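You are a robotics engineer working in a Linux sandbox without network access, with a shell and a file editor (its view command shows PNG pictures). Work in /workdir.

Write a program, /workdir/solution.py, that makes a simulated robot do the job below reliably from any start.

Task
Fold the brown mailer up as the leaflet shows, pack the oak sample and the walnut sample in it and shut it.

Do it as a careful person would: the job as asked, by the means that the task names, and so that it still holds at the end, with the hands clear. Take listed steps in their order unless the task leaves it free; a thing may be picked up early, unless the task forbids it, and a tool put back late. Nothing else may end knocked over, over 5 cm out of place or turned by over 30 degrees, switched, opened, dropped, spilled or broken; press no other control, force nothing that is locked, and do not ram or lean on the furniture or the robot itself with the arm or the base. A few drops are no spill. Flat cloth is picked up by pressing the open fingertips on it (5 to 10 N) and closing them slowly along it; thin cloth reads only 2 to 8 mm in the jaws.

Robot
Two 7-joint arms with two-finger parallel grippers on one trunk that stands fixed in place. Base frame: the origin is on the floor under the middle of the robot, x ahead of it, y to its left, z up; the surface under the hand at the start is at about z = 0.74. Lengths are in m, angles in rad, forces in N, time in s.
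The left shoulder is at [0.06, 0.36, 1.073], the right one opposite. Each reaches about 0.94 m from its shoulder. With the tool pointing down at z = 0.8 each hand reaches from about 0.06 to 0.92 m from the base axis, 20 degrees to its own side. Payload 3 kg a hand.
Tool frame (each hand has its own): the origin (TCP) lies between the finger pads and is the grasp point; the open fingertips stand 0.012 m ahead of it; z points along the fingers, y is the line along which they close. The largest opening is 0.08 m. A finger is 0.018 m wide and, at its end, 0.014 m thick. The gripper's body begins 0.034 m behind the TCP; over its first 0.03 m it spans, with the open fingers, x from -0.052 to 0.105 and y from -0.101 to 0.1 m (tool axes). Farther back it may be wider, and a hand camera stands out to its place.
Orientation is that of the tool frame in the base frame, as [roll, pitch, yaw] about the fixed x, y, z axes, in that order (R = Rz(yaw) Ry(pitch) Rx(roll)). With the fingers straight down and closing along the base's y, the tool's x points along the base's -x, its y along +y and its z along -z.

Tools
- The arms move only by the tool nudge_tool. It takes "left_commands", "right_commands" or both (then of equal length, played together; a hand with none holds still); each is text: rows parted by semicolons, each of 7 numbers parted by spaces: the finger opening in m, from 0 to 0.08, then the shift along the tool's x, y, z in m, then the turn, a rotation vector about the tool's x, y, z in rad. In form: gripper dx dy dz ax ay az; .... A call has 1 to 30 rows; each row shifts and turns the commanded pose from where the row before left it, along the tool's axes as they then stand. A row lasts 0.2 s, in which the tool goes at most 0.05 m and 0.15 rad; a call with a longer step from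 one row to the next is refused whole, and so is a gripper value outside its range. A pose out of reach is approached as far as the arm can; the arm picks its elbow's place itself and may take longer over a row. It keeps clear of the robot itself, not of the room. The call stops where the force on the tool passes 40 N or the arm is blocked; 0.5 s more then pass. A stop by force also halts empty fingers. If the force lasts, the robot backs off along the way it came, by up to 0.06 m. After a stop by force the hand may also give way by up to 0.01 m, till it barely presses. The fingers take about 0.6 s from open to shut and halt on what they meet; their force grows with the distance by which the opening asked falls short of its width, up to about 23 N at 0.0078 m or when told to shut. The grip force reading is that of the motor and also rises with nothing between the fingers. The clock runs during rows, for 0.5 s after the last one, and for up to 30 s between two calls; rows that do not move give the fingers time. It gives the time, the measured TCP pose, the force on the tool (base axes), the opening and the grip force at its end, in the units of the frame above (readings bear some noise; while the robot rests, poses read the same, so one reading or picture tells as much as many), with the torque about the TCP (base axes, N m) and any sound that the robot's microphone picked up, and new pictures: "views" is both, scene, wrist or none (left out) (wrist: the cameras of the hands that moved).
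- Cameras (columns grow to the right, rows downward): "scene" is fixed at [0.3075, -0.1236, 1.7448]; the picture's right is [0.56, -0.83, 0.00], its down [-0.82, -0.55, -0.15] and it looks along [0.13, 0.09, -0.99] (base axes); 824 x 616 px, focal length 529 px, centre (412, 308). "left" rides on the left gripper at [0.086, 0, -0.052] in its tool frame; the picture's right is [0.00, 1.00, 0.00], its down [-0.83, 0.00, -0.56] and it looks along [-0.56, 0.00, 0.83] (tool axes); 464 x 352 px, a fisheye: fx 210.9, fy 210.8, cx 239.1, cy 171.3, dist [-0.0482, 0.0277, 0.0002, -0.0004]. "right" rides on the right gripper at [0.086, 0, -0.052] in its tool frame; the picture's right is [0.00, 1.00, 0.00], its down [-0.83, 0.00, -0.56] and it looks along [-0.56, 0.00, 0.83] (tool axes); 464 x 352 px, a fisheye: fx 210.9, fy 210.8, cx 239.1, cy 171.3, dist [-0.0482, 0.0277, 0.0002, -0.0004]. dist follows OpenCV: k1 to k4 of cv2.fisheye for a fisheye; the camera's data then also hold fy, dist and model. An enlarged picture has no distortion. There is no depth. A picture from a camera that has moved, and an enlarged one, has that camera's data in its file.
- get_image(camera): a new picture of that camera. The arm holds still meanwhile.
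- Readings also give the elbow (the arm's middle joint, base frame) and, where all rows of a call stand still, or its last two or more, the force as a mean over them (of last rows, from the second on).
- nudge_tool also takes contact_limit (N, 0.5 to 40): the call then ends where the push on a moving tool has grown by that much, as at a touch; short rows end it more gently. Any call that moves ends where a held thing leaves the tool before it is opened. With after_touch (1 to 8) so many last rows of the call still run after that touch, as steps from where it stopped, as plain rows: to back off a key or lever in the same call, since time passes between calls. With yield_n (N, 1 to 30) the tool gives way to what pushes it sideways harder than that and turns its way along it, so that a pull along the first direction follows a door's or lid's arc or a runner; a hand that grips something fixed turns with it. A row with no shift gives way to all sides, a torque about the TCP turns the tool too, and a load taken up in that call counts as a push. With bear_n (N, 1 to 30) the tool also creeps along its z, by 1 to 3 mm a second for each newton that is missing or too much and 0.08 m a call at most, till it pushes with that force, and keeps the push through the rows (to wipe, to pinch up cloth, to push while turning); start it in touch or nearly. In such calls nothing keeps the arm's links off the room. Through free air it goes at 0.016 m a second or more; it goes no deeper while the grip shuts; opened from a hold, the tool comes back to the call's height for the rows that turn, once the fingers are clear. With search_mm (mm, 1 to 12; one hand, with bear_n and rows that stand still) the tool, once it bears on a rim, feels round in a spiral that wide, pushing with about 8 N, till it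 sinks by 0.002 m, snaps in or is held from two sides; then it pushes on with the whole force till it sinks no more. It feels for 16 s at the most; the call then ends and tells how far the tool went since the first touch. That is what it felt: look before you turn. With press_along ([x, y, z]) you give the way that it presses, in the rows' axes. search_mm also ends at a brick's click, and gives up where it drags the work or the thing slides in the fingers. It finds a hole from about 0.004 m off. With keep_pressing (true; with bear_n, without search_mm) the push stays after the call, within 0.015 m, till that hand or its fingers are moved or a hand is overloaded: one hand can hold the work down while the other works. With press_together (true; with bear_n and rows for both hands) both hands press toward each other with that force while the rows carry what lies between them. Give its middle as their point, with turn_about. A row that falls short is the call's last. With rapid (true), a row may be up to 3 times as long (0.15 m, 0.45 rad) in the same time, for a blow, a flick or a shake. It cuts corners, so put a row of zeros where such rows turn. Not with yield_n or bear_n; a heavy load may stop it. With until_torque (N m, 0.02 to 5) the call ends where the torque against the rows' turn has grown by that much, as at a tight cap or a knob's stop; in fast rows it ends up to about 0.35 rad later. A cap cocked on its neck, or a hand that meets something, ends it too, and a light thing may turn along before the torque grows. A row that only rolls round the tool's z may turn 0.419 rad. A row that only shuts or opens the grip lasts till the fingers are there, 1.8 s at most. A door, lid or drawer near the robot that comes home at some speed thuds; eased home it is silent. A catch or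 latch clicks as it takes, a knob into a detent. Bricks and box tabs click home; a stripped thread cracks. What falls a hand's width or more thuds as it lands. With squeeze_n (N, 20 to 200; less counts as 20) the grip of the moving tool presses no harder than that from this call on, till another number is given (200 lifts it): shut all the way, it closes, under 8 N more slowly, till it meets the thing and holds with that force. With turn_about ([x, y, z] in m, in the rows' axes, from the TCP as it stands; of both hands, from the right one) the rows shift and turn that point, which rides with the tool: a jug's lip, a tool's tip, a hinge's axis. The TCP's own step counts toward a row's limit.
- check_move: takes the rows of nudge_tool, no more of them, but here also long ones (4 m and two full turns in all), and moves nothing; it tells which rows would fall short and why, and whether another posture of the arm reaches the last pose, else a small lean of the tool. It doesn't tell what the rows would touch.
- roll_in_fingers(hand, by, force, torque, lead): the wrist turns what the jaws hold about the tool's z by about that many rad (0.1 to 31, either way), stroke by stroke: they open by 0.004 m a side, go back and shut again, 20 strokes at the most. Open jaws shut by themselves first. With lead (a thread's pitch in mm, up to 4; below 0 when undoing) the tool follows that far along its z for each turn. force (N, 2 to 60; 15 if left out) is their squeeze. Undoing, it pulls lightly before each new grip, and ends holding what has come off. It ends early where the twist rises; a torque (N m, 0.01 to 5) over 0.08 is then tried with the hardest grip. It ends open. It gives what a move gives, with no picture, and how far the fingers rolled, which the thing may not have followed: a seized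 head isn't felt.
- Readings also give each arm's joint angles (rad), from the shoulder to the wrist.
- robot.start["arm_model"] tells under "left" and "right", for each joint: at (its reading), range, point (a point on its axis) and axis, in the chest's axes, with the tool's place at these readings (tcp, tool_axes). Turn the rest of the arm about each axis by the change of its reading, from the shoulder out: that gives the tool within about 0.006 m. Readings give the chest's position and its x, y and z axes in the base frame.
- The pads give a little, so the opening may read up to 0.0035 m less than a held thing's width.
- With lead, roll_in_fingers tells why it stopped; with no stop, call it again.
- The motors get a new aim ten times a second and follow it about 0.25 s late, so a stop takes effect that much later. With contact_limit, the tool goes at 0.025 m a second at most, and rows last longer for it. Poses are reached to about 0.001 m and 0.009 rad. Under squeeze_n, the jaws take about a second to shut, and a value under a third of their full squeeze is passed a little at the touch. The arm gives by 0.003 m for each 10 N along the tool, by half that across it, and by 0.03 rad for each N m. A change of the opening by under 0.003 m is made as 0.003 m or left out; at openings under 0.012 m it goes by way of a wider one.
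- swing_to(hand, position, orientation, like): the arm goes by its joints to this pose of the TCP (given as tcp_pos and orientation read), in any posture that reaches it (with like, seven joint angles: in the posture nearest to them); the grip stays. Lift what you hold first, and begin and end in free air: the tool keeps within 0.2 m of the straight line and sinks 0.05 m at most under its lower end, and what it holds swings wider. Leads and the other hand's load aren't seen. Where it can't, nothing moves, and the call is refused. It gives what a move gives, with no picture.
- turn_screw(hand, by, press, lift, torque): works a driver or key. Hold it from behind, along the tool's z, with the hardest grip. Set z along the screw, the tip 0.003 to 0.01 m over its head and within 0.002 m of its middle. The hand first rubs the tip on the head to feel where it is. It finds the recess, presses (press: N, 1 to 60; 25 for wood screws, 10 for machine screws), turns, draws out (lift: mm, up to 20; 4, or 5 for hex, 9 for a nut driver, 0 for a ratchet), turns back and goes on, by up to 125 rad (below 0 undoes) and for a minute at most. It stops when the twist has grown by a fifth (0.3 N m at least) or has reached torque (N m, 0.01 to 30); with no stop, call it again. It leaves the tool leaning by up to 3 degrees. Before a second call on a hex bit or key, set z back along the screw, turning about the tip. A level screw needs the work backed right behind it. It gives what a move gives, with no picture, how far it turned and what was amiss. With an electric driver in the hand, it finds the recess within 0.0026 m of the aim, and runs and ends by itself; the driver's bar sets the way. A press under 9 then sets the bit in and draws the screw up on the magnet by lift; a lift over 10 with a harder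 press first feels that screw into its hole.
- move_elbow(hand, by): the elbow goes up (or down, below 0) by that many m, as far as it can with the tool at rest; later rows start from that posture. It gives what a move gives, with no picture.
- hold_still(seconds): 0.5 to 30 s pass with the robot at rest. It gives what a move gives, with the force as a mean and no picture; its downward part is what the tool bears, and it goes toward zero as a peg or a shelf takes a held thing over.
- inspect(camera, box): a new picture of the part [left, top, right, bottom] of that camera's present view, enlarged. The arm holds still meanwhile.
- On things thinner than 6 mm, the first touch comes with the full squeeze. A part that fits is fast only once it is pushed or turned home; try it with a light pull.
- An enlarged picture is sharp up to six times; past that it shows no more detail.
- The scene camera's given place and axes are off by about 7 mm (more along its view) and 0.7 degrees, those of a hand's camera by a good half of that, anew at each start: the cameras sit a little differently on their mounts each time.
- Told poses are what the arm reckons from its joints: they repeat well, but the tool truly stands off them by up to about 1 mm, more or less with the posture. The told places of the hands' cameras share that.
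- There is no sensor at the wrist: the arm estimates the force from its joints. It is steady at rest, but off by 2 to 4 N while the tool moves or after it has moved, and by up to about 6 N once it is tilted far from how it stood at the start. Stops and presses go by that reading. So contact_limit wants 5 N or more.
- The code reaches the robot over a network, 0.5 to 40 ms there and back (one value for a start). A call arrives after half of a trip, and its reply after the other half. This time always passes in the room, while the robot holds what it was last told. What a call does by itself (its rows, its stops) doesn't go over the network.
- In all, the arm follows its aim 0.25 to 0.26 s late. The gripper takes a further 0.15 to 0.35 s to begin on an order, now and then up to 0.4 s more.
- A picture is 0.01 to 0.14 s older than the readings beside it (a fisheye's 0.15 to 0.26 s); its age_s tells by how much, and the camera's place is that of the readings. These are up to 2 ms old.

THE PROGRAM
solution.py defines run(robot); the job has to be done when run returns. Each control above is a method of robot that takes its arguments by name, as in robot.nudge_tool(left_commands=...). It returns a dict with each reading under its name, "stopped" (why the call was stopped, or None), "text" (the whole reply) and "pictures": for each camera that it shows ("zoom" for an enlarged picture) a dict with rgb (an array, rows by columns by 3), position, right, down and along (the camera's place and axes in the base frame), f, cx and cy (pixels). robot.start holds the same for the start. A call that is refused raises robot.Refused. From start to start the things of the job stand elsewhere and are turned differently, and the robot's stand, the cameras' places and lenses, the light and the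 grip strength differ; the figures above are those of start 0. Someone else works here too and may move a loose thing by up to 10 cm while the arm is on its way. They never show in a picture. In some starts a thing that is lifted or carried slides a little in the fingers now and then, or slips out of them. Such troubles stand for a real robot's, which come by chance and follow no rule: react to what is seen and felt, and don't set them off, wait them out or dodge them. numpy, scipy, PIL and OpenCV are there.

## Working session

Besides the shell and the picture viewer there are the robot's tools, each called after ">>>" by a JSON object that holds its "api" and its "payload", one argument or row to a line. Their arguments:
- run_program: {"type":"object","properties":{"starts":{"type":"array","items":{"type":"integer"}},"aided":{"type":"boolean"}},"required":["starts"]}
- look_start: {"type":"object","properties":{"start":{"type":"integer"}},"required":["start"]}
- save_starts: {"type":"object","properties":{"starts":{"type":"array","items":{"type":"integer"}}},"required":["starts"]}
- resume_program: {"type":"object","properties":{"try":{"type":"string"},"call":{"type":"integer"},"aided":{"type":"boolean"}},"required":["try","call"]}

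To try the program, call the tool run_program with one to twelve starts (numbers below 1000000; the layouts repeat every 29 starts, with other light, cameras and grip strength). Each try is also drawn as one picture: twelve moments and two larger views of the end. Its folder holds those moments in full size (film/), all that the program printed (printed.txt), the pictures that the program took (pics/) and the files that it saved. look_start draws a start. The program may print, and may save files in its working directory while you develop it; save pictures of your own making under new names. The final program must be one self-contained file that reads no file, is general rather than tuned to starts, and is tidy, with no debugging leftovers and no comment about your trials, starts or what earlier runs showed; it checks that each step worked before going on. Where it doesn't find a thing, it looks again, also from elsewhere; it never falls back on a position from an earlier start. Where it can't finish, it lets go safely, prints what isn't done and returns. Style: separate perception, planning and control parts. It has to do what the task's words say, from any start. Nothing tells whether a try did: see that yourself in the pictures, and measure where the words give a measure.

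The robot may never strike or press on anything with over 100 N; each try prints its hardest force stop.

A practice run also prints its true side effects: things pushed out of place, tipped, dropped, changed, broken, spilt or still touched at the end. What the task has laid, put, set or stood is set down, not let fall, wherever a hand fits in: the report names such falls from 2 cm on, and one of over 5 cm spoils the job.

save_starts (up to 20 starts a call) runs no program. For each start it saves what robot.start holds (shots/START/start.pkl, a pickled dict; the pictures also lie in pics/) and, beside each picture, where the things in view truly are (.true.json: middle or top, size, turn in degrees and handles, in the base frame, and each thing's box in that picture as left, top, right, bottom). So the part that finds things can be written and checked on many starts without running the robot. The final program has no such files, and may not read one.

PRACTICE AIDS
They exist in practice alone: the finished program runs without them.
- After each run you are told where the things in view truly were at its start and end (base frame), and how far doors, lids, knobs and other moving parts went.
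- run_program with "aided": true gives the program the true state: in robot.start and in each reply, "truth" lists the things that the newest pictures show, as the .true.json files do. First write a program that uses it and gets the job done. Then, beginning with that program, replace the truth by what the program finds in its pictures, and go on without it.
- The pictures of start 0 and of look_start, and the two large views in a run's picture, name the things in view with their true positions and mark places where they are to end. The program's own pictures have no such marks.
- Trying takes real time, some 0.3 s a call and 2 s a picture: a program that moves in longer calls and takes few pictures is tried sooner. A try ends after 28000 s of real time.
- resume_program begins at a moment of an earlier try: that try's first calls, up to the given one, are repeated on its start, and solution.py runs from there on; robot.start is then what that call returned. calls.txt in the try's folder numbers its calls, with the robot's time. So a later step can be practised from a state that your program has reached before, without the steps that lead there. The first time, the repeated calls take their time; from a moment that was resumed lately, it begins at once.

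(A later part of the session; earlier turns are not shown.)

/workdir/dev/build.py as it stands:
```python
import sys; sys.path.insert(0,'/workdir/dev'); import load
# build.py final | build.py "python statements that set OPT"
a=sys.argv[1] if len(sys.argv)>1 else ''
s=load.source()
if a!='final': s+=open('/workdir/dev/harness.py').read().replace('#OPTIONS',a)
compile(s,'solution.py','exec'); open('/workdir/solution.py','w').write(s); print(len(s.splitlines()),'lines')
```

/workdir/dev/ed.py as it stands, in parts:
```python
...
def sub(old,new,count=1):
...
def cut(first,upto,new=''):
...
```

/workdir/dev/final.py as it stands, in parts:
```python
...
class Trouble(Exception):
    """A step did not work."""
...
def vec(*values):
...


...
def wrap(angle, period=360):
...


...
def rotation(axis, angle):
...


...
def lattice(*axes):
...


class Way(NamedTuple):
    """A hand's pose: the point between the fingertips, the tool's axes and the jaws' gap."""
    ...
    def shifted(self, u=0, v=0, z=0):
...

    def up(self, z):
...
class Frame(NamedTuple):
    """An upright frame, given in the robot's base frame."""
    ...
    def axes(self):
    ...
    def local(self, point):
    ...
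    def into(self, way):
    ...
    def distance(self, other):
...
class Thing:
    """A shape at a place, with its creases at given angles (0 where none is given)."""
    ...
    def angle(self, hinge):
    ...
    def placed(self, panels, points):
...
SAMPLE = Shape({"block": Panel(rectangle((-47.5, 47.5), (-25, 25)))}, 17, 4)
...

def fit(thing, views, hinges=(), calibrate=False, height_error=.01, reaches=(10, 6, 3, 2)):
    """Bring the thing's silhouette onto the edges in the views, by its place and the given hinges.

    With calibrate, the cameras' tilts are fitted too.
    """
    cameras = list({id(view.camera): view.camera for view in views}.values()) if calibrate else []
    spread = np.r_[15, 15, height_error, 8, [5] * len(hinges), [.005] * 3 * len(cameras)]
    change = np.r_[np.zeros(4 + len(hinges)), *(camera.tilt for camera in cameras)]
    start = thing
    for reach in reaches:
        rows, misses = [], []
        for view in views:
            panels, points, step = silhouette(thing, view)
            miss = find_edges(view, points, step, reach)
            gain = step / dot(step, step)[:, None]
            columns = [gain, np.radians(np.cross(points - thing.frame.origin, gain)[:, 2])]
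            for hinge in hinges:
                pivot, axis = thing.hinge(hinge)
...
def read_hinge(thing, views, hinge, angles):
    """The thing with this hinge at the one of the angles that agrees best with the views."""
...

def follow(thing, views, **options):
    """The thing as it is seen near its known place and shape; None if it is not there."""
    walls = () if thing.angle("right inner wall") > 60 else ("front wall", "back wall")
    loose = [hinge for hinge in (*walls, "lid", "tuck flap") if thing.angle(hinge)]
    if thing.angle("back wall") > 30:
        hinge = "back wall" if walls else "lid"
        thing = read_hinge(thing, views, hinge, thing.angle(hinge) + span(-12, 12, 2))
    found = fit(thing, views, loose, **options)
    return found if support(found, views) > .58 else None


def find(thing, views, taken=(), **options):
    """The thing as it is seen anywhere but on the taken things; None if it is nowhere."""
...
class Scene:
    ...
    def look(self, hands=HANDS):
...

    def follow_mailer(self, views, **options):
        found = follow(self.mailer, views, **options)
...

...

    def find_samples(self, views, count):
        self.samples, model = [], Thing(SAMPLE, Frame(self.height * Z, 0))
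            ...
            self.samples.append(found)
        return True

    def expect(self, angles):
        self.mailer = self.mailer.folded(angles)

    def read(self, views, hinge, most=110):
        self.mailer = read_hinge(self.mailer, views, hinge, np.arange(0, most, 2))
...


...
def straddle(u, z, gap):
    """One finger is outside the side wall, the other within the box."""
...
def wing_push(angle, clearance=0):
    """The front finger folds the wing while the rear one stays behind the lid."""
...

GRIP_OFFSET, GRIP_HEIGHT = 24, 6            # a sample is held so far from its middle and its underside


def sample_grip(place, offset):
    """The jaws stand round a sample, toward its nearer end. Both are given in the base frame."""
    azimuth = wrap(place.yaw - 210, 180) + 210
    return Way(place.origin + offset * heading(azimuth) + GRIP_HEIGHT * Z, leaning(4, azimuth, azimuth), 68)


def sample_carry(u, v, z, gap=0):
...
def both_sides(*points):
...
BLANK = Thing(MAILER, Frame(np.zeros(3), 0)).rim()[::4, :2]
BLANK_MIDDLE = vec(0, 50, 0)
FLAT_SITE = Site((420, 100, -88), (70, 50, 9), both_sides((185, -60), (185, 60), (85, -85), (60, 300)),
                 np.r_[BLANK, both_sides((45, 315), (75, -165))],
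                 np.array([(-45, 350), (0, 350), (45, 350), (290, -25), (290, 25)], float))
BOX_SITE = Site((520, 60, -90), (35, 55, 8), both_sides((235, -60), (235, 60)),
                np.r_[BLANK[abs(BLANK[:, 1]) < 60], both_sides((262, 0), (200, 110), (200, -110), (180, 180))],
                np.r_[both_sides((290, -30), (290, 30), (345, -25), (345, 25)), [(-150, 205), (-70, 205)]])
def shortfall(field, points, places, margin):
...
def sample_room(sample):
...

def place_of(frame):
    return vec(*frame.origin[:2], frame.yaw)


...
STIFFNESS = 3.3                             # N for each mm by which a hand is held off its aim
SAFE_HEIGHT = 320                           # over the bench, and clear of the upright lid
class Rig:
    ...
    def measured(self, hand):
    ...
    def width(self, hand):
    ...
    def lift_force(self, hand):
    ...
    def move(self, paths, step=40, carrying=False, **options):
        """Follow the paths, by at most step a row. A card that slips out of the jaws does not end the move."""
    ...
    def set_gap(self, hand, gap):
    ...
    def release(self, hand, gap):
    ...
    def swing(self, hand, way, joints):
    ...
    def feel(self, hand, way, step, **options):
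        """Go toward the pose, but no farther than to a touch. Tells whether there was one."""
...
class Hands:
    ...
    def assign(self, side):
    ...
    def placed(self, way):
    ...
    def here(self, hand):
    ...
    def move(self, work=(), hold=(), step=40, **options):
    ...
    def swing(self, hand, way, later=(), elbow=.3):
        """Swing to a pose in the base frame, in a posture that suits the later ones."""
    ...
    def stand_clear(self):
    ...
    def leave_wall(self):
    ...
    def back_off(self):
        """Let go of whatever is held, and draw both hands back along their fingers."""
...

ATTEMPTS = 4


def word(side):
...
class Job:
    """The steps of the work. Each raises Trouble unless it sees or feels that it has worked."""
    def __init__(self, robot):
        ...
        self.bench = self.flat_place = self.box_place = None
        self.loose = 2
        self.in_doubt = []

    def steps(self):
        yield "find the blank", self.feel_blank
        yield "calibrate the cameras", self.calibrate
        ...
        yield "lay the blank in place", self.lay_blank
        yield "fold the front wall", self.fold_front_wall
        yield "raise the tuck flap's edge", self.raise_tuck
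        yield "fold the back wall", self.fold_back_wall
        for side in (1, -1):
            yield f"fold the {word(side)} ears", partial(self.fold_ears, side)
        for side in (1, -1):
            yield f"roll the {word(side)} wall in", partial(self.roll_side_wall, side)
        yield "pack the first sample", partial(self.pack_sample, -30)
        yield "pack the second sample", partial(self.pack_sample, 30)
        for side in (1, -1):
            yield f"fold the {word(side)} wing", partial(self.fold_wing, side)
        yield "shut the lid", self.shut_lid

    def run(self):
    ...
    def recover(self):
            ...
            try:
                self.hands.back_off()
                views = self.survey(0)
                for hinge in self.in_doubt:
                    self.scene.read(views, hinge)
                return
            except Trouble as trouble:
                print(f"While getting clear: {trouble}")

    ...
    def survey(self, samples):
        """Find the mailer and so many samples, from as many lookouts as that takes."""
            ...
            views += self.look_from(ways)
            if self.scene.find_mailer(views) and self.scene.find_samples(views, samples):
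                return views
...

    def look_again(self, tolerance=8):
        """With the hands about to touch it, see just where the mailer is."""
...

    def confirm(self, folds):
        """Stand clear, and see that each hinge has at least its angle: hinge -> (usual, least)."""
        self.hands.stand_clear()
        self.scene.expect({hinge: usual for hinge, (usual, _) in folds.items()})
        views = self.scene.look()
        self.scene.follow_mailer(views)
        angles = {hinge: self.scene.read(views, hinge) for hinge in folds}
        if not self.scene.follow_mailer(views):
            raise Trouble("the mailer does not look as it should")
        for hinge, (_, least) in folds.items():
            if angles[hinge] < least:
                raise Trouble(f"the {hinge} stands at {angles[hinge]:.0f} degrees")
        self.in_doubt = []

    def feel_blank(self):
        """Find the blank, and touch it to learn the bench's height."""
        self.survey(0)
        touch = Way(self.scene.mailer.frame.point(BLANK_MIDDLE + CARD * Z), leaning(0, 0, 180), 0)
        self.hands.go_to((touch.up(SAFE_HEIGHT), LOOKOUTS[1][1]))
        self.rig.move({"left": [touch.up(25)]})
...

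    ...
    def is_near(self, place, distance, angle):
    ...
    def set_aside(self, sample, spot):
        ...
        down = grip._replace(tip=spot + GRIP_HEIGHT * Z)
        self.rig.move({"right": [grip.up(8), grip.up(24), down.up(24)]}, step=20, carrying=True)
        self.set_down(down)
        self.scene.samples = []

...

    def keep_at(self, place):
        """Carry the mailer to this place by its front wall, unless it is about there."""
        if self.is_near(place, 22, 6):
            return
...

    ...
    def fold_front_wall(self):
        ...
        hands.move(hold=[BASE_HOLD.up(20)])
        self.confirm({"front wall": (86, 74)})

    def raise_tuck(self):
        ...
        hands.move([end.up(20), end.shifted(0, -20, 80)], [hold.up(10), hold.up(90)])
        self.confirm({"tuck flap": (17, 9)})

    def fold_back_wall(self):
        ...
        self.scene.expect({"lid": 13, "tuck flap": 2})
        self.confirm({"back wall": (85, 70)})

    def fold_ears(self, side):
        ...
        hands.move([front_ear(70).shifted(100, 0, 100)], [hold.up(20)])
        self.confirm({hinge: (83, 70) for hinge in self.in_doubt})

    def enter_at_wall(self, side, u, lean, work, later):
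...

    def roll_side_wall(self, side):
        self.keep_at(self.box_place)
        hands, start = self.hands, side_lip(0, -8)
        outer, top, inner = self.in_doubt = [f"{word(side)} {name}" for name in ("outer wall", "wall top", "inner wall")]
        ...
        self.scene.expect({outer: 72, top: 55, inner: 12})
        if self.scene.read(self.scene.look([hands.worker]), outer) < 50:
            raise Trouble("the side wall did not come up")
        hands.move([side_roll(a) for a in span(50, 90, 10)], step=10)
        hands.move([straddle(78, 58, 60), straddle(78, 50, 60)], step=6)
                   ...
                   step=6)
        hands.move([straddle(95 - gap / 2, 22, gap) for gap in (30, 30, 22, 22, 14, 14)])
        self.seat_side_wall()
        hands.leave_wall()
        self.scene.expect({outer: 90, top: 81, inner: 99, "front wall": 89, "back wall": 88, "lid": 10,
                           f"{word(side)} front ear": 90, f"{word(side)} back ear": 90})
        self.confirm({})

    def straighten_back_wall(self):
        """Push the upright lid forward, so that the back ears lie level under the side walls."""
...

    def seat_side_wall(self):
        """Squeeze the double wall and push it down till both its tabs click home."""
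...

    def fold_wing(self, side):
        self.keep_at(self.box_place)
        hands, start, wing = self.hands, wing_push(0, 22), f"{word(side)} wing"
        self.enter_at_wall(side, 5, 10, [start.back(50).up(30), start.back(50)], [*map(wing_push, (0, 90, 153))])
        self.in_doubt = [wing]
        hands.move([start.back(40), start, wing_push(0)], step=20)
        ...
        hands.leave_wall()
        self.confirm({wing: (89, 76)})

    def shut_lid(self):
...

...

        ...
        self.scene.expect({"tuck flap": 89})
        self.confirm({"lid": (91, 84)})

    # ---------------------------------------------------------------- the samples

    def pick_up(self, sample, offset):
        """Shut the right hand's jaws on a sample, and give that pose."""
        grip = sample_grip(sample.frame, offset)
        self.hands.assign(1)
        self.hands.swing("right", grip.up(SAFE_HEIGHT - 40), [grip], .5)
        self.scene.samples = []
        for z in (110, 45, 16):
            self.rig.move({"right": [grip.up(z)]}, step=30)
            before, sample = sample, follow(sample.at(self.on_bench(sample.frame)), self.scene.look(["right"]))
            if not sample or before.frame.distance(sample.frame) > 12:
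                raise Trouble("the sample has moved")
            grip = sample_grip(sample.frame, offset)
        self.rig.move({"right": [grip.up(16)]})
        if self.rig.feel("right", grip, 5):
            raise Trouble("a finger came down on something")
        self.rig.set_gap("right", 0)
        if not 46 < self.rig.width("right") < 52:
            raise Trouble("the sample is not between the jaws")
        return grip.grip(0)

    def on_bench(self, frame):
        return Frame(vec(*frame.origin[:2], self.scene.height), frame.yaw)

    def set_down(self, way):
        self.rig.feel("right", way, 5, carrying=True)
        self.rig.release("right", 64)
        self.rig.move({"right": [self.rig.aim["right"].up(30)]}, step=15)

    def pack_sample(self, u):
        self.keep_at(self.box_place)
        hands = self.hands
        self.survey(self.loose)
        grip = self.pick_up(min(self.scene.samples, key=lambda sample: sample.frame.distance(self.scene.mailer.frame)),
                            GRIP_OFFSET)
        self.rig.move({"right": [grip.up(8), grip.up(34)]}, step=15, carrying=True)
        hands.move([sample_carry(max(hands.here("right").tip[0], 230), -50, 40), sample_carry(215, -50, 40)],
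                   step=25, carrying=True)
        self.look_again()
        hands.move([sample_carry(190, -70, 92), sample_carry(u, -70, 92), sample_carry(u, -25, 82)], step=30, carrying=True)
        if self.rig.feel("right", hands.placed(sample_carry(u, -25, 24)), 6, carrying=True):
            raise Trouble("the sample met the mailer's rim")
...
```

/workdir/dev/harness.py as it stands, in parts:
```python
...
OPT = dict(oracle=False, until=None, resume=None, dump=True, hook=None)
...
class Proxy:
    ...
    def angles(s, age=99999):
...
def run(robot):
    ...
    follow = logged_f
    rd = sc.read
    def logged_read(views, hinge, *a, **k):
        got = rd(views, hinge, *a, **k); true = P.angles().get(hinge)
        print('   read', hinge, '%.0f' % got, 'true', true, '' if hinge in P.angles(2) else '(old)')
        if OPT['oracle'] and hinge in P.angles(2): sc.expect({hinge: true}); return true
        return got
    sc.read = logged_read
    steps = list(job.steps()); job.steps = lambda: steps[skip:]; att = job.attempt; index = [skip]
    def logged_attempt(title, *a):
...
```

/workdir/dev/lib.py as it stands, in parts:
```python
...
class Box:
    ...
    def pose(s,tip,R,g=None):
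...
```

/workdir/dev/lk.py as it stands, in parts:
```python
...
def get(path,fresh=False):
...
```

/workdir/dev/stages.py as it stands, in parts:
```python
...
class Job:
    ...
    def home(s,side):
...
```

```bash
cd /workdir; cat > /tmp/e1.py <<'E'
import sys; sys.path.insert(0,'/workdir/dev')
from ed import *

# ---- perception
cut('def fit(thing, views, hinges=()', '    """Bring the thing', 'def fit(thing, views, hinges=(), calibrate=False):\n')
sub('np.r_[15, 15, height_error, 8,', 'np.r_[15, 15, .01, 8,')
sub('    for reach in reaches:', '    for reach in (10, 6, 3, 2):')
sub('''def follow(thing, views, **options):''','''def follow(thing, views, calibrate=False):''')
sub('found = fit(thing, views, loose, **options)','found = fit(thing, views, loose, calibrate)')
cut('    def follow_mailer(self', '    def find_samples', '''    def follow_mailer(self, views, calibrate=False):
        found = follow(self.mailer, views, calibrate)
        self.mailer = found or self.mailer
        return bool(found)

    def find_mailer(self, views, doubtful):
        """Find the mailer near its known place or anywhere else, and read the doubtful hinges."""
        known = self.mailer
        self.read(views, *doubtful)
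        found = follow(self.mailer, views) or find(self.mailer, views) or (doubtful and find(known, views))
        self.mailer = found or known
        if found:
            self.read(views, *doubtful)
        return bool(found)

''')
cut('    def read(self, views, hinge, most=110):', None, '''    def read(self, views, *hinges):
        for hinge in hinges:
            self.mailer = read_hinge(self.mailer, views, hinge, np.arange(0, 110, 2))

    def lacking(self, folds):
        """The hinges that stand under their least angles."""
        return [hinge for hinge, (_, least) in folds.items() if self.mailer.angle(hinge) < least]
''')

# ---- places
sub('''                np.r_[BLANK[abs(BLANK[:, 1]) < 60], both_sides((262, 0), (200, 110), (200, -110), (180, 180))],''',
'''                np.r_[BLANK[abs(BLANK[:, 1]) < 60], both_sides((262, 0), (200, 110), (200, -110), (180, 180), (90, 180))],''')
sub('''

def place_of(frame):''','''

HAND_OUTLINE = np.array([(-52, -25), (-21, -65), (-21, -101), (21, -101), (21, -65), (60, -45), (105, -22)], float)


def choose_packing_place(bench, samples, grip, start):
    """The nearest place for the open box at which the hand can take a sample and draw it out to the right."""
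    places = start + lattice(range(-100, 101, 10), range(0, 151, 10), [0]).reshape(-1, 3)
    hand = grip.tip + np.r_[HAND_OUTLINE, HAND_OUTLINE * (1, -1)] @ grip.axes[:, :2].T
    u, v = np.moveaxis((hand[:, :2] - places[:, None, :2]) @ rotation(Z, start[2])[:2, :2], -1, 0)
    overlap = np.maximum(np.minimum(97 - u, 60 - abs(v)), np.minimum(133 - u, 27 - abs(v - 45))).max(1)
    cost = np.linalg.norm(places - start, axis=1) + 10 * np.maximum(overlap + 20, 0)
    cost += 10 * (shortfall(bench.inside, BOX_OUTLINE, places, 5) + shortfall(bench.room, BOX_OUTLINE, places, 40))
    for sample in samples:
        cost += 10 * shortfall(sample_room(sample), BOX_OUTLINE, places, 10)
    return places[cost.argmin()]


def place_of(frame):''')
sub('''BLANK_MIDDLE = vec(0, 50, 0)
''','''BLANK_MIDDLE = vec(0, 50, 0)
BOX_OUTLINE = both_sides((97, -60), (97, 0), (97, 60), (32, -60), (32, 60))
''')

# ---- job
sub('''        self.loose = 2
        self.in_doubt = []
''','''        self.loose = 2                      # samples that are not yet in the mailer
        self.way_back = []                  # where the held sample can be carried to be put down again
        self.tabs_home = {1: 0, -1: 0}
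        self.in_doubt = []                  # hinges that are being worked
''')
sub('''        yield "pack the first sample", partial(self.pack_sample, -30)
        yield "pack the second sample", partial(self.pack_sample, 30)
''','''        yield "pack the first sample", partial(self.pack_sample, -30, 1)
        yield "pack the second sample", partial(self.pack_sample, 30, 0)
''')
sub('''                self.hands.back_off()
                views = self.survey(0)
                for hinge in self.in_doubt:
                    self.scene.read(views, hinge)
                return
''','''                self.put_back()
                self.hands.back_off()
                self.survey(0)
                return
''')
sub('if self.scene.find_mailer(views) and','if self.scene.find_mailer(views, self.in_doubt) and')
cut('    def confirm(self, folds):','    def feel_blank','''    def confirm(self, folds):
        """Stand clear, and see that each hinge has at least its angle: hinge -> (usual, least)."""
        self.hands.stand_clear()
        self.scene.expect({hinge: usual for hinge, (usual, _) in folds.items()})
        views = self.scene.look()
        self.scene.follow_mailer(views)
        self.scene.read(views, *folds)
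        if not self.scene.follow_mailer(views):
            raise Trouble("the mailer does not look as it should")
        for hinge in self.scene.lacking(folds):
            raise Trouble(f"the {hinge} stands at {self.scene.mailer.angle(hinge):.0f} degrees")

    def fold(self, motion, folds):
        """Carry out the motion and check the folds, unless these are already made."""
        if self.scene.lacking(folds):
            motion()
            self.confirm(folds)

''')
sub('''                step()
                return True
''','''                step()
                self.in_doubt = []
                return True
''')
cut('        yield "fold the front wall"','        for side in (1, -1):\n            yield f"roll','''        yield "fold the front wall", partial(self.fold, self.fold_front_wall, {"front wall": (82, 72)})
        yield "raise the tuck flap's edge", partial(self.fold, self.raise_tuck, {"tuck flap": (17, 9)})
        yield "fold the back wall", partial(self.fold, self.fold_back_wall, {"back wall": (85, 70)})
        for side in (1, -1):
            ears = {f"{word(side)} {end} ear": (83, 70) for end in ("back", "front")}
            yield f"fold the {word(side)} ears", partial(self.fold, partial(self.fold_ears, side), ears)
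''')
sub('''            yield f"fold the {word(side)} wing", partial(self.fold_wing, side)
        yield "shut the lid", self.shut_lid
''','''            wing = {f"{word(side)} wing": (88, 76)}
            yield f"fold the {word(side)} wing", partial(self.fold, partial(self.fold_wing, side), wing)
        yield "shut the lid", partial(self.fold, self.shut_lid, {"lid": (91, 85)})
''')
sub('''        self.confirm({"front wall": (86, 74)})\n''','')
sub('''        self.confirm({"tuck flap": (17, 9)})\n''','')
sub('''        self.confirm({"back wall": (85, 70)})\n''','')
sub('''        self.confirm({hinge: (83, 70) for hinge in self.in_doubt})\n''','')
sub('''        self.confirm({wing: (89, 76)})\n''','')
sub('''        self.confirm({"lid": (91, 84)})\n''','')
sub('''        hands, start, wing = self.hands, wing_push(0, 22), f"{word(side)} wing"''','''        hands, start = self.hands, wing_push(0, 22)''')
sub('self.in_doubt = [wing]','self.in_doubt = [f"{word(side)} wing"]')

sub('''    def roll_side_wall(self, side):
        self.keep_at(self.box_place)
''','''    def lock_side_wall(self, side):
        if self.tabs_home[side] < 2:
            self.roll_side_wall(side)
        self.in_doubt = []
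        self.scene.expect({f"{word(side)} {name}": angle for name, angle in LOCKED_SIDE.items()})
        self.scene.expect({"front wall": 89, "back wall": 88 if side > 0 else 90, "lid": 9})
        self.confirm({})

    def roll_side_wall(self, side):
        self.keep_at(self.box_place)
''')
sub('partial(self.roll_side_wall, side)','partial(self.lock_side_wall, side)')
sub('''ATTEMPTS = 4
''','''ATTEMPTS = 4
LOCKED_SIDE = {"outer wall": 90, "wall top": 80, "inner wall": 100, "front ear": 90, "back ear": 90}
''')
sub('''        if self.scene.read(self.scene.look([hands.worker]), outer) < 50:
''','''        self.scene.read(self.scene.look([hands.worker]), outer)
        if self.scene.mailer.angle(outer) < 50:
''')
cut('''        hands.move([straddle(95 - gap / 2, 22, gap)''','''    def straighten_back_wall''','''        hands.move([straddle(95 - gap / 2, 22, gap) for gap in (30, 30, 22, 22, 14, 14)])
        self.scene.expect({outer: 90, top: 78, inner: 100})
        self.seat_side_wall(side)
        hands.leave_wall()

''')
cut('    def seat_side_wall(self):','    def fold_wing','''    def seat_side_wall(self, side):
        """Push the double wall down with the palm and squeeze it, till both its tabs click home."""
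        hands, rig, goal = self.hands, self.rig, self.rig.clicks + 2 - self.tabs_home[side]
        for _ in range(4):
            z = 23
            hands.move([straddle(90, z, 12)] * 3)
            idle = rig.lift_force(hands.worker)
            for gap in (12, 12, 12, 12, 12, 12, 0, 0, 0, 0):
                z = max(z - np.clip((31 + idle - rig.lift_force(hands.worker)) / STIFFNESS, 0, 3), 4)
                hands.move([straddle(90, z, gap)] * (2 if gap else 10), step=2)
                if rig.clicks >= goal:
                    break
            hands.move([straddle(90, 21, gap)], step=4)
            rig.release(hands.worker, 16)
            if rig.clicks >= goal:
                break
        self.tabs_home[side] = 2 + rig.clicks - goal
        hands.move([straddle(90, 23, 30)] * 2 + [straddle(90, 120, 30)])
        if rig.clicks < goal:
            raise Trouble("the tabs did not click")

''')

cut('    def pick_up(self, sample, offset):',None,'''    def pick_up(self, sample, offset):
        """Shut the right hand's jaws on a sample, and give that pose and the sample."""
        grip = sample_grip(sample.frame, offset)
        self.hands.assign(1)
        self.hands.swing("right", grip.up(SAFE_HEIGHT - 40), [grip], .5)
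        self.scene.samples = []
        for z in (130, 45, 16):
            self.rig.move({"right": [grip.up(z)]}, step=30)
            before, sample = sample, follow(sample, self.scene.look(["right"]))
            if not sample or before.frame.distance(sample.frame) > 12:
                raise Trouble("the sample has moved")
            grip = sample_grip(sample.frame, offset, grip)
        self.rig.move({"right": [grip.up(16)]})
        if self.rig.feel("right", grip, 5):
            raise Trouble("a finger came down on something")
        self.rig.set_gap("right", 0)
        if not self.holds_sample():
            raise Trouble("the sample is not between the jaws")
        self.way_back = [grip.grip(0)]
        return grip.grip(0)

    def holds_sample(self):
        return 46 < self.rig.width("right") < 52 and self.rig.aim["right"].gap == 0

    def carry(self, ways, step=25):
        """Carry the held sample through poses in the base frame."""
        self.rig.move({"right": ways}, step, carrying=True)
        self.way_back += ways
        if not self.holds_sample():
            raise Trouble("the sample has slipped out")

    def set_down(self, way):
        self.rig.feel("right", way, 5, carrying=True)
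        self.way_back = []
        self.rig.release("right", 64)
        self.rig.move({"right": [self.rig.aim["right"].up(30)]}, step=15)

    def put_back(self):
        """Carry a sample that is still held back to where it lay."""
        ways, self.way_back = self.way_back, []
        if ways and self.holds_sample():
            self.rig.move({"right": [*ways[:0:-1], ways[0].up(10)]}, 25, carrying=True)
            self.set_down(ways[0])

    def choose_sample(self):
        """The sample nearest to the box, with the box moved out of the hand's way."""
        for _ in range(2):
            self.survey(self.loose)
            frame = self.scene.mailer.frame
            sample = min(self.scene.samples, key=lambda found: found.frame.distance(frame))
            place = choose_packing_place(self.bench, self.scene.samples, sample_grip(sample.frame, GRIP_OFFSET), place_of(frame))
            if self.is_near(place, 12, 6):
                return sample
            self.keep_at(place, 0)
        raise Trouble("the sample lies too close to the mailer")

    def measure_grip(self, views):
        """How far the held sample's middle is from where it should be, in the mailer's frame."""
        hand = self.rig.measured("right")
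        usual = Frame(hand.tip - GRIP_OFFSET * hand.axes[:, 0] * (1, 1, 0) - GRIP_HEIGHT * Z, self.scene.mailer.frame.yaw + 90)
        seen = follow(Thing(SAMPLE, usual), views)
        if not seen or seen.frame.distance(usual) > 12:
            raise Trouble("the sample has slid in the jaws")
        return (seen.frame.origin - usual.origin) @ self.scene.mailer.frame.axes

    def pack_sample(self, u, remaining):
        if self.loose > remaining:
            self.insert(self.choose_sample(), u)
        self.confirm({})

    def insert(self, sample, u):
        hands = self.hands
        grip = self.pick_up(sample, GRIP_OFFSET)
        self.carry([grip.up(8), grip.up(CARRY_HEIGHT - GRIP_HEIGHT)], 15)
        out = hands.here("right").shifted(max(255 - hands.here("right").tip[0], 0))
        self.carry([hands.placed(way) for way in (out, sample_carry(255, -50, CARRY_HEIGHT), sample_carry(215, -50, CARRY_HEIGHT))])
        self.look_again(25)
        slip = self.measure_grip(self.scene.look(["right"]))[1]
        self.carry([hands.placed(sample_carry(*spot)) for spot in ((190, -70, 92), (u, -70, 92), (u, -25 - slip, 82))], 30)
        if self.rig.feel("right", hands.placed(sample_carry(u, -25 - slip, 24)), 6, carrying=True):
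            raise Trouble("the sample met the mailer's rim")
        self.carry([hands.placed(sample_carry(u, -17 - slip, 22.5))], 8)
        self.way_back, self.loose = [], self.loose - 1
        self.rig.release("right", 56)
        hands.move([sample_carry(u, -22, 70, 56), sample_carry(u, -70, 130, 56)], step=25)


def run(robot):
    Job(robot).run()
''')
sub('''        self.rig.move({"right": [grip.up(8), grip.up(24), down.up(24)]}, step=20, carrying=True)
''','''        self.carry([grip.up(8), grip.up(24), down.up(24)], 20)
''')
sub('''    def keep_at(self, place):''','''    def keep_at(self, place, tolerance=22):''')
sub('if self.is_near(place, 22, 6):','if self.is_near(place, tolerance, 6):')
sub('''GRIP_OFFSET, GRIP_HEIGHT = 24, 6            # a sample is held so far from its middle and its underside
''','''GRIP_OFFSET, GRIP_HEIGHT = 24, 6            # a sample is held so far from its middle and its underside
CARRY_HEIGHT = 46
''')
cut('def sample_grip(place, offset):','    return Way(place.origin + offset','''def sample_grip(place, offset, like=None):
    """The jaws stand round a sample, toward its nearer end or the same as before. All is in the base frame."""
    usual = np.degrees(np.arctan2(like.axes[1, 0], like.axes[0, 0])) if like else 210
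    azimuth = wrap(place.yaw - usual, 180) + usual
''')
sub('''"""Shut the right hand's jaws on a sample, and give that pose and the sample."""''','''"""Shut the right hand's jaws on a sample, and give that pose."""''')
E
python3 /tmp/e1.py && python3 - <<'E'
s=open('/workdir/dev/harness.py').read()
i=s.index('    rd = sc.read'); j=s.index('    steps = list(job.steps())')
s=s[:i]+'''    rd = sc.read
    def logged_read(views, *hinges):
        for hinge in hinges:
            rd(views, hinge); got = sc.mailer.angle(hinge); true = P.angles().get(hinge)
            if OPT.get('verbose', 1) or true is None or abs(got - true) > 4: print('   read', P.n, hinge, '%.0f' % got, 'true', true, '' if hinge in P.angles(2) else '(old)')
            if OPT['oracle'] and hinge in P.angles(2): sc.expect({hinge: true})
    sc.read = logged_read
'''+s[j:]
open('/workdir/dev/harness.py','w').write(s)
E
python3 dev/build.py "OPT.update(oracle=False,until='pack the second',resume='/workdir/runs/090_start11/state_243.pkl',split=(268,285,10),views='wrist'); ATTEMPTS=2"
```

```text
1954 lines
```

>>> {"api": "resume_program", "payload": {
  "try": "090_start11",
  "call": 243,
  "aided": true
}}

```text
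start 11: the program ran to its end; ended at 723 s after 189 calls; force stops 1, the hardest at 40 N; side effects: none; picture: runs/091_start11/film.png
truly, at the start (base frame, m): brown mailer middle [0.595, 0.181, 0.741], turned 25.0 degrees; oak sample middle [0.459, -0.056, 0.748], turned -164.0 degrees; brown mailer inside top [0.594, 0.184, 0.743], turned 25.0 degrees; walnut sample middle [0.655, -0.041, 0.748], turned -11.0 degrees; end bracket middle [0.575, -0.288, 0.757], turned 5.0 degrees; brown mailer left front ear middle [0.528, 0.054, 0.741], turned to -0.0 degrees (shut 90.0, open 0.0); brown mailer lid middle [0.522, 0.337, 0.741], turned to -0.0 degrees (shut 90.0, open 0.0); chain link middle [0.463, -0.375, 0.757], turned 0.0 degrees; brown mailer back wall middle [0.558, 0.26, 0.741], turned to -0.0 degrees (shut 90.0, open 0.0); brown mailer right lid wing middle [0.616, 0.382, 0.741], turned to 0.0 degrees (shut 90.0, open 0.0); brown mailer tuck flap middle [0.487, 0.411, 0.741], turned to -0.0 degrees (shut 90.0, open 0.0); brown mailer right back ear middle [0.663, 0.307, 0.741], turned to 0.0 degrees (shut 90.0, open 0.0); brown mailer left lid wing middle [0.427, 0.293, 0.741], turned to 0.0 degrees (shut 90.0, open 0.0); brown mailer left back ear middle [0.455, 0.209, 0.741], turned to 0.0 degrees (shut 90.0, open 0.0); brown mailer left inner wall middle [0.422, 0.099, 0.741], turned to 0.0 degrees (shut 90.0, open 0.0); brown mailer left wall top middle [0.452, 0.114, 0.741], turned to 0.0 degrees (shut 90.0, open 0.0)
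truly, at the end (base frame, m): brown mailer middle [0.515, 0.066, 0.741], turned -96.0 degrees; oak sample middle [0.515, 0.038, 0.751], turned 175.0 degrees; brown mailer inside top [0.519, 0.066, 0.743], turned -96.0 degrees; walnut sample middle [0.523, 0.095, 0.751], turned -6.0 degrees; brown mailer tuck flap middle [0.543, 0.063, 0.936], turned to 0.7 degrees (shut 90.0, open 0.0); brown mailer right lid wing middle [0.549, -0.042, 0.857], turned to 1.4 degrees (shut 90.0, open 0.0); brown mailer left lid wing middle [0.57, 0.166, 0.857], turned to -0.0 degrees (shut 90.0, open 0.0); brown mailer right wall top middle [0.506, -0.024, 0.803], turned to 80.5 degrees (shut 90.0, open 0.0); brown mailer lid middle [0.56, 0.062, 0.856], turned to 11.9 degrees (shut 90.0, open 0.0); brown mailer right outer wall middle [0.506, -0.027, 0.772], turned to 89.6 degrees (shut 90.0, open 0.0); brown mailer right inner wall middle [0.506, -0.02, 0.774], turned to 98.8 degrees (shut 90.0, open 0.0); brown mailer left wall top middle [0.524, 0.156, 0.803], turned to 82.0 degrees (shut 90.0, open 0.0); brown mailer front wall middle [0.458, 0.072, 0.772], turned to 89.4 degrees (shut 90.0, open 0.0); brown mailer left outer wall middle [0.524, 0.159, 0.772], turned to 89.6 degrees (shut 90.0, open 0.0); brown mailer left inner wall middle [0.523, 0.152, 0.773], turned to 97.3 degrees (shut 90.0, open 0.0); brown mailer back wall middle [0.571, 0.06, 0.772], turned to 90.0 degrees (shut 90.0, open 0.0)
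truly, parts that move: brown mailer left front ear turns from 90 (shut) to 0 (open) degrees: -0 at the start, -9.8 to 143 on the way, 89.5 at the end; brown mailer lid turns from 90 (shut) to 0 (open) degrees: -0 at the start, -0 to 24.9 on the way, 11.9 at the end; brown mailer back wall turns from 90 (shut) to 0 (open) degrees: -0 at the start, -0 to 142.5 on the way, 90 at the end; brown mailer right lid wing turns from 90 (shut) to 0 (open) degrees: 0 at the start, 0 to 1.4 on the way, 1.4 at the end; brown mailer tuck flap turns from 90 (shut) to 0 (open) degrees: -0 at the start, -19.4 to 43.3 on the way, 0.7 at the end; brown mailer right back ear turns from 90 (shut) to 0 (open) degrees: 0 at the start, -13.4 to 141.5 on the way, 89.5 at the end; brown mailer left lid wing turns from 90 (shut) to 0 (open) degrees: 0 at the start, 0 to 0 on the way, -0 at the end; brown mailer left back ear turns from 90 (shut) to 0 (open) degrees: 0 at the start, -13.4 to 142.9 on the way, 89.5 at the end
fe=90 riw=105 row=90 rwt=74 tf=2
     282 l [ -60.9 -127.   321.4] F[ 1.6  0.1 -3.2] r [ 89.   -8.2 319.6] F[ 0.8  0.  -1.3] bw=86 fw=88 lfe=84 lid=11 rbe=90 rfe=90 riw=105 row=90 rwt=74 tf=2
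   read 287 right outer wall 92 true 89.7 
   read 287 right wall top 86 true 74.4 
   read 287 right inner wall 100 true 104.7 
   read 287 right outer wall 88 true 89.7 
   read 287 right wall top 88 true 74.4 
   read 287 right inner wall 100 true 104.7 
   follow 293 True sup 0.75 err [-1.7 -4.5 -0.1] 0.2
   read 308 right outer wall 90 true 89.7 
   note 315 heard: click, click
   follow 324 True sup 0.96 err [-0.1 -2.5 -0.1] -0.1
   follow 324 True sup 0.96 err [-0.1 -2.5 -0.1] -0.1
roll the right wall in n324 t572 real992 True at [515.8  62.2 -91. ] err [-0.1 -2.5 -0.1] -0.1 | bw=88 fw=89 lbe=83 lfe=84 lid=9 rbe=90 rfe=90 riw=99 row=90 rwt=80 rw=1 tf=2
   follow 330 True sup 0.86 err [-2.3 -0.1 -0.1] 0.1
   read 341 left outer wall 76 true 74.3 
   note 356 heard: click, click
   follow 365 True sup 0.91 err [-2.2  0.1 -0.1] 0.2
   follow 365 True sup 0.91 err [-2.2  0.1 -0.1] 0.2
roll the left wall in n365 t646 real1262 True at [520.8  64.9 -91.9] err [-2.2  0.1 -0.1] 0.2 | bw=89 fw=89 lbe=90 lfe=90 liw=97 low=90 lwt=82 lid=8 rbe=90 rfe=90 riw=99 row=90 rwt=80 rw=1
   sample 370 True sup 0.93 oak [2.  1.6] -0.0
   sample 370 True sup 0.72 wal [0.5 1.7] 0.5
   sample 374 True sup 0.86 wal [ 1.6 -0.4] 0.5
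   sample 377 True sup 0.84 wal [ 1.6 -0.8] 1.4
   sample 380 True sup 0.84 wal [1.6 0.5] 0.6
   follow 388 True sup 0.94 err [-1.  -1.6 -0.1] 0.4
   sample 390 True sup 0.73 wal [-0.1 -0.4] 0.9
   follow 399 True sup 0.96 err [-0.2 -1.8 -0.1] 0.1
   follow 399 True sup 0.96 err [-0.2 -1.8 -0.1] 0.1
pack the first sample n399 t689 real1337 True at [513.3  66.4 -95.5] err [-0.2 -1.8 -0.1] 0.1 | bw=90 fw=89 lbe=90 lfe=90 liw=97 low=90 lwt=82 lid=12 rbe=90 rfe=90 riw=99 row=90 rwt=80 rw=1
   sample 403 True sup 0.93 oak [2.  1.6] 0.1
   sample 407 True sup 0.88 oak [1.7 0.2] -0.0
   sample 410 True sup 0.88 oak [2.1 0.4] -0.3
   sample 413 True sup 0.87 oak [1.7 0.6] -0.4
   follow 421 True sup 0.94 err [-1.3 -2.  -0.1] 0.1
   sample 423 True sup 0.81 oak [ 1.7 -0.5] -0.1
   follow 432 True sup 0.96 err [-0.2 -1.9 -0.1] 0.2
   follow 432 True sup 0.96 err [-0.2 -1.9 -0.1] 0.3
pack the second sample n432 t723 real1394 True at [513.3  66.5 -95.5] err [-0.2 -1.9 -0.1] 0.3 | bw=90 fw=89 lbe=90 lfe=90 liw=97 low=90 lwt=82 lid=12 rbe=90 rfe=90 riw=99 row=90 rwt=80 rw=1
```

```bash
cd /workdir; cut -c1-210 runs/091_start11/printed.txt | head -34 | sed 's/ l \[[^r]*r \[/ r [/'
```

```text
   follow 249 True sup 0.80 err [ 1.  -2.4 -0.1] 0.3
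   read 264 right outer wall 74 true 72.1 
   stop 269 stopped in row 3 (right hand): the held thing left the tool; the commanded pose is now the measured one
     269 r [89.8 -8.3 23.9] F[-0.9  0.3 -0.1] bw=86 fw=89 lbe=83 lfe=84 rbe=90 rfe=90 riw=109 row=90 rwt=70
     270 r [89.5 -9.  23.1] F[-0.9  0.2  0.5] bw=86 fw=89 lbe=83 lfe=84 rbe=90 rfe=90 riw=109 row=90 rwt=70
     271 r [89.4 -9.6 20.2] F[-1.   0.3  0.1] bw=86 fw=89 lbe=83 lfe=84 rbe=90 rfe=90 riw=109 row=90 rwt=70
     272 r [89.3 -9.5 19.8] F[ 1.  -0.7  6.7] bw=86 fw=89 lbe=83 lfe=84 rbe=90 rfe=90 riw=109 row=90 rwt=70
     273 r [88.7 -9.1 19.6] F[ 1.7 -2.4 11.1] bw=86 fw=89 lbe=83 lfe=84 rbe=90 rfe=90 riw=109 row=90 rwt=69
     274 r [88.5 -9.  19.5] F[ 2.3 -4.3 18.4] bw=86 fw=89 lbe=83 lfe=84 rbe=90 rfe=90 riw=109 row=90 rwt=69
     275 r [88.2 -8.9 19.5] F[ 4.  -6.1 25.7] bw=86 fw=89 lbe=83 lfe=84 rbe=90 rfe=90 riw=109 row=90 rwt=69
     276 r [88.1 -8.9 19.5] F[ 5.8 -7.8 30.5] bw=86 fw=89 lbe=83 lfe=84 rbe=90 rfe=90 riw=109 row=90 rwt=69
   stop 277 stopped in row 6 (right hand): the force on the tool passed its limit at 40 N (the readings are from after the stop); th
     277 r [88.4 -7.9 19.5] F[ 1.4 -2.2  7. ] bw=86 fw=89 lbe=83 lfe=84 rbe=90 rfe=90 riw=108 row=90 rwt=72
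Could not roll the right wall in: stopped in row 6 (right hand): the force on the tool passed its limit at 40 N (the readings are from after the stop); the commanded pose is now the measured one
     278 r [89.1 -8.1 19.5] F[ 0.5 -0.4 -0.5] bw=86 fw=89 lbe=83 lfe=84 rbe=90 rfe=90 riw=105 row=90 rwt=74
     279 r [89.3 -8.4 73.5] F[ 0.3  0.  -0.3] bw=86 fw=89 lbe=83 lfe=84 lid=11 rbe=90 rfe=90 riw=105 row=90 rwt=74
     280 r [89.5 -8.2 74.7] F[-0.1  0.3  0. ] bw=86 fw=88 lbe=83 lfe=84 lid=11 rbe=90 rfe=90 riw=105 row=90 rwt=74
     281 r [89.5 -8.2 74.6] F[ 0.1  0.3 -0.1] bw=86 fw=88 lfe=84 lid=11 rbe=90 rfe=90 riw=105 row=90 rwt=74 tf=2
     282 r [ 89.   -8.2 319.6] F[ 0.8  0.  -1.3] bw=86 fw=88 lfe=84 lid=11 rbe=90 rfe=90 riw=105 row=90 rwt=74 tf=2
   read 287 right outer wall 92 true 89.7 
   read 287 right wall top 86 true 74.4 
   read 287 right inner wall 100 true 104.7 
   read 287 right outer wall 88 true 89.7 
   read 287 right wall top 88 true 74.4 
   read 287 right inner wall 100 true 104.7 
   follow 293 True sup 0.75 err [-1.7 -4.5 -0.1] 0.2
   read 308 right outer wall 90 true 89.7 
   note 315 heard: click, click
   follow 324 True sup 0.96 err [-0.1 -2.5 -0.1] -0.1
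   follow 324 True sup 0.96 err [-0.1 -2.5 -0.1] -0.1
roll the right wall in n324 t572 real992 True at [515.8  62.2 -91. ] err [-0.1 -2.5 -0.1] -0.1 | bw=88 fw=89 lbe=83 lfe=84 lid=9 rbe=90 rfe=90 riw=99 row=90 rwt=80 rw=1 tf=2
   follow 330 True sup 0.86 err [-2.3 -0.1 -0.1] 0.1
   read 341 left outer wall 76 true 74.3 
   note 356 heard: click, click
```

```bash
cd /workdir; cat > /tmp/q.py <<'E'
import sys; sys.path.insert(0,'/workdir/dev')
from lk import *
np.set_printoptions(precision=1,suppress=True)
for f in sorted(glob.glob('runs/091_start11/look_3[6-9]*.pkl')):
    D=get(f); T=D['T']; h=T.frame.into(D['V'][-1].hand)
    print(f[-7:-4],F.place_of(T.frame),'lid',D['angles']['lid'],'hand',h.tip,h.axes[:,0]*10,[ (k[:3],T.frame.local(np.array(q['centre'])*1e3)) for k,q in D['truth'].items() if 'sample' in k])
E
python3 /tmp/q.py; sed -n '366,400p' runs/091_start11/calls.txt | tr '\n' ';'
```

```text
365 [520.7  62.7 -92.1] lid 7.9 hand [ 192.1 -127.1  315.6] [ 9.3  0.3 -3.7] [('oak', array([287.3, -91. ,   7.7])), ('wal', array([ 87.3, 225.8,   7.7]))]
370 [520.7  62.7 -92.1] lid 7.9 hand [195.3 -63.5 339.7] [ 0.3 -9.4  3.4] [('oak', array([287.3, -91. ,   7.7])), ('wal', array([ 87.3, 225.8,   7.7]))]
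374 [520.7  62.8 -92.1] lid 7.9 hand [ 82.4 202.6 136.2] [-1.5 -9.9 -0.7] [('oak', array([287.3, -91.1,   7.7])), ('wal', array([ 87.5, 225.7,   7.7]))]
377 [520.7  62.8 -92.1] lid 9.4 hand [ 84.8 203.8  51.1] [-1.5 -9.9 -0.7] [('oak', array([287.3, -91.1,   7.7])), ('wal', array([ 87.5, 225.7,   7.7]))]
380 [518.8  63.  -93. ] lid 13.0 hand [ 82.7 206.9  21.9] [-1.2 -9.9 -0.7] [('oak', array([288.9, -84.8,   7.7])), ('wal', array([ 84.2, 228.9,   7.7]))]
388 [515.   63.5 -95.6] lid 12.2 hand [215.4 -32.   45.4] [  0.6 -10.   -0.7] [('oak', array([292.5, -67.9,   7.7])), ('wal', array([214.4,  -9.2,  46.7]))]
390 [515.   63.5 -95.6] lid 12.2 hand [215.5 -31.9  45.4] [  0.6 -10.   -0.7] [('oak', array([292.5, -67.9,   7.7])), ('wal', array([214.4,  -9.2,  46.7]))]
399 [515.   66.  -95.5] lid 11.9 hand [191.6 -70.6 320.5] [  0.  -10.   -0.7] [('oak', array([294.9, -67.9,   7.7])), ('wal', array([-29.6,   5.2,  10.7]))]
366 649.0 s swing_to;367 653.2 s swing_to;368 654.2 s hold_still;369 654.2 s get_image;370 654.2 s get_image;371 657.1 s swing_to;372 658.6 s nudge_tool;373 659.6 s hold_still;374 659.6 s get_image;375 660.8 s nudge_tool;376 661.8 s hold_still;377 661.8 s get_image;378 662.6 s nudge_tool;379 663.6 s hold_still;380 663.6 s get_image;381 664.4 s nudge_tool;382 665.7 s nudge_tool;383 667.2 s nudge_tool;384 668.5 s nudge_tool;385 673.0 s nudge_tool;386 674.0 s hold_still;387 674.0 s get_image;388 674.1 s get_image;389 675.3 s hold_still;390 675.3 s get_image;391 678.5 s nudge_tool;392 681.3 s nudge_tool;393 682.2 s nudge_tool;394 683.9 s nudge_tool;395 685.6 s nudge_tool;396 688.3 s nudge_tool;397 689.4 s hold_still;398 689.4 s get_image;399 689.4 s get_image;400 691.2 s swing_to;
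```

```bash
cd /workdir; sed -n '1,200p' dev/arm.py | cut -c1-220 | head -70
```

```text
"""arm kinematics and a capsule model (base frame, m)"""
from lib import *
import pickle
_S=pickle.load(open('/workdir/shots/0/start.pkl','rb'))
def expm(w,a):
    K=np.array([[0,-w[2],w[1]],[w[2],0,-w[0]],[-w[1],w[0],0]]); return np.eye(3)+np.sin(a)*K+(1-np.cos(a))*K@K
class Arm:
    def __init__(s,h,start=_S):
        m=start['arm_model'][h]; c=np.array(start['chest position'])
        s.q0=np.array(m['at']); s.lim=np.array(m['range']); s.P=np.array(m['point'])+c; s.W=np.array([unit(a) for a in m['axis']]); s.t=np.array(m['tcp'])+c
        u,_,vt=np.linalg.svd(np.array(m['tool_axes']).T); s.T=u@vt
    def fk(s,q):
        R=np.eye(3); t=np.zeros(3); P=[]; W=[]
        for p,w,a in zip(s.P,s.W,q-s.q0):
            P.append(R@p+t); W.append(R@w); Q=expm(w,a); t=R@(p-Q@p)+t; R=R@Q
        return R@s.t+t,R@s.T,np.array(P),np.array(W)
    def ik(s,p,R,q,pull=None,n=60):
        q=np.array(q,float)
        for i in range(n):
            t,T,P,W=s.fk(q); e=np.r_[p-t,.3*Rot.from_matrix(R@T.T).as_rotvec()]; J=np.r_[np.cross(W,t-P).T,.3*W.T]
            Ji=J.T@np.linalg.inv(J@J.T+1e-5*np.eye(6)); d=Ji@e
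            if pull is not None and i<n-8: d+=(np.eye(7)-Ji@J)@pull(q)
            elif np.abs(e).max()<1e-5: break
            q=np.clip(q+d*min(1,.3/max(np.abs(d).max(),1e-9)),s.lim[:,0],s.lim[:,1])
        return q,np.linalg.norm(e)
    def caps(s,q):
        t,T,P,W=s.fk(q); w=P[4]; a6=W[5]; f=W[4]*np.sign(W[4]@(P[3]-w)); z=T[:,2]; o=t-z*.207
        return {'upper':(P[0],P[2],.065),'elbow':(P[3]-W[3]*.06,P[3]+W[3]*.06,.062),'fore':(P[3],w+f*.2,.06),'plate':(w+f*.2+a6*.075,w+a6*.1,.035),
                'hub':(w-a6*.0,w+a6*.08,.052),'l6':(w,o,.05),'l7':(o-z*.04,t-z*.13,.046),'body':(t-z*.065-T[:,1]*.07,t-z*.065+T[:,1]*.07,.035)}
def segd(a,b,c,d):
    t=np.linspace(0,1,14)[:,None]; A=a+(b-a)*t; B=c+(d-c)*t
    return np.linalg.norm(A[:,None]-B[None],axis=2).min()
def gap(C,D): return min((round(1e3*(segd(*a[:2],*b[:2])-a[2]-b[2])),i,j) for i,a in C.items() for j,b in D.items())
ARM={h:Arm(h) for h in HANDS}
def posture(h,p,R,turn=0.):
    """the posture nearest to an upright elbow; turn swings the elbow outward"""
    A=ARM[h]; sg=-1 if h=='left' else 1; d=p-R[:,2]*.2-A.P[0]; az=sg*np.arctan2(d[1],d[0]); cam=sg*np.arctan2(R[1,0],R[0,0]); mid=A.lim[6].mean()
    q7=(az-cam-mid)%(2*np.pi)-np.pi+mid
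    like=V(az-turn,.3,turn,2.2,0,.7,q7)
    return A.ik(p,R,like,lambda q:V(.3,.1,.3,.1,.5,.1,0)*(like-q))[0]
```

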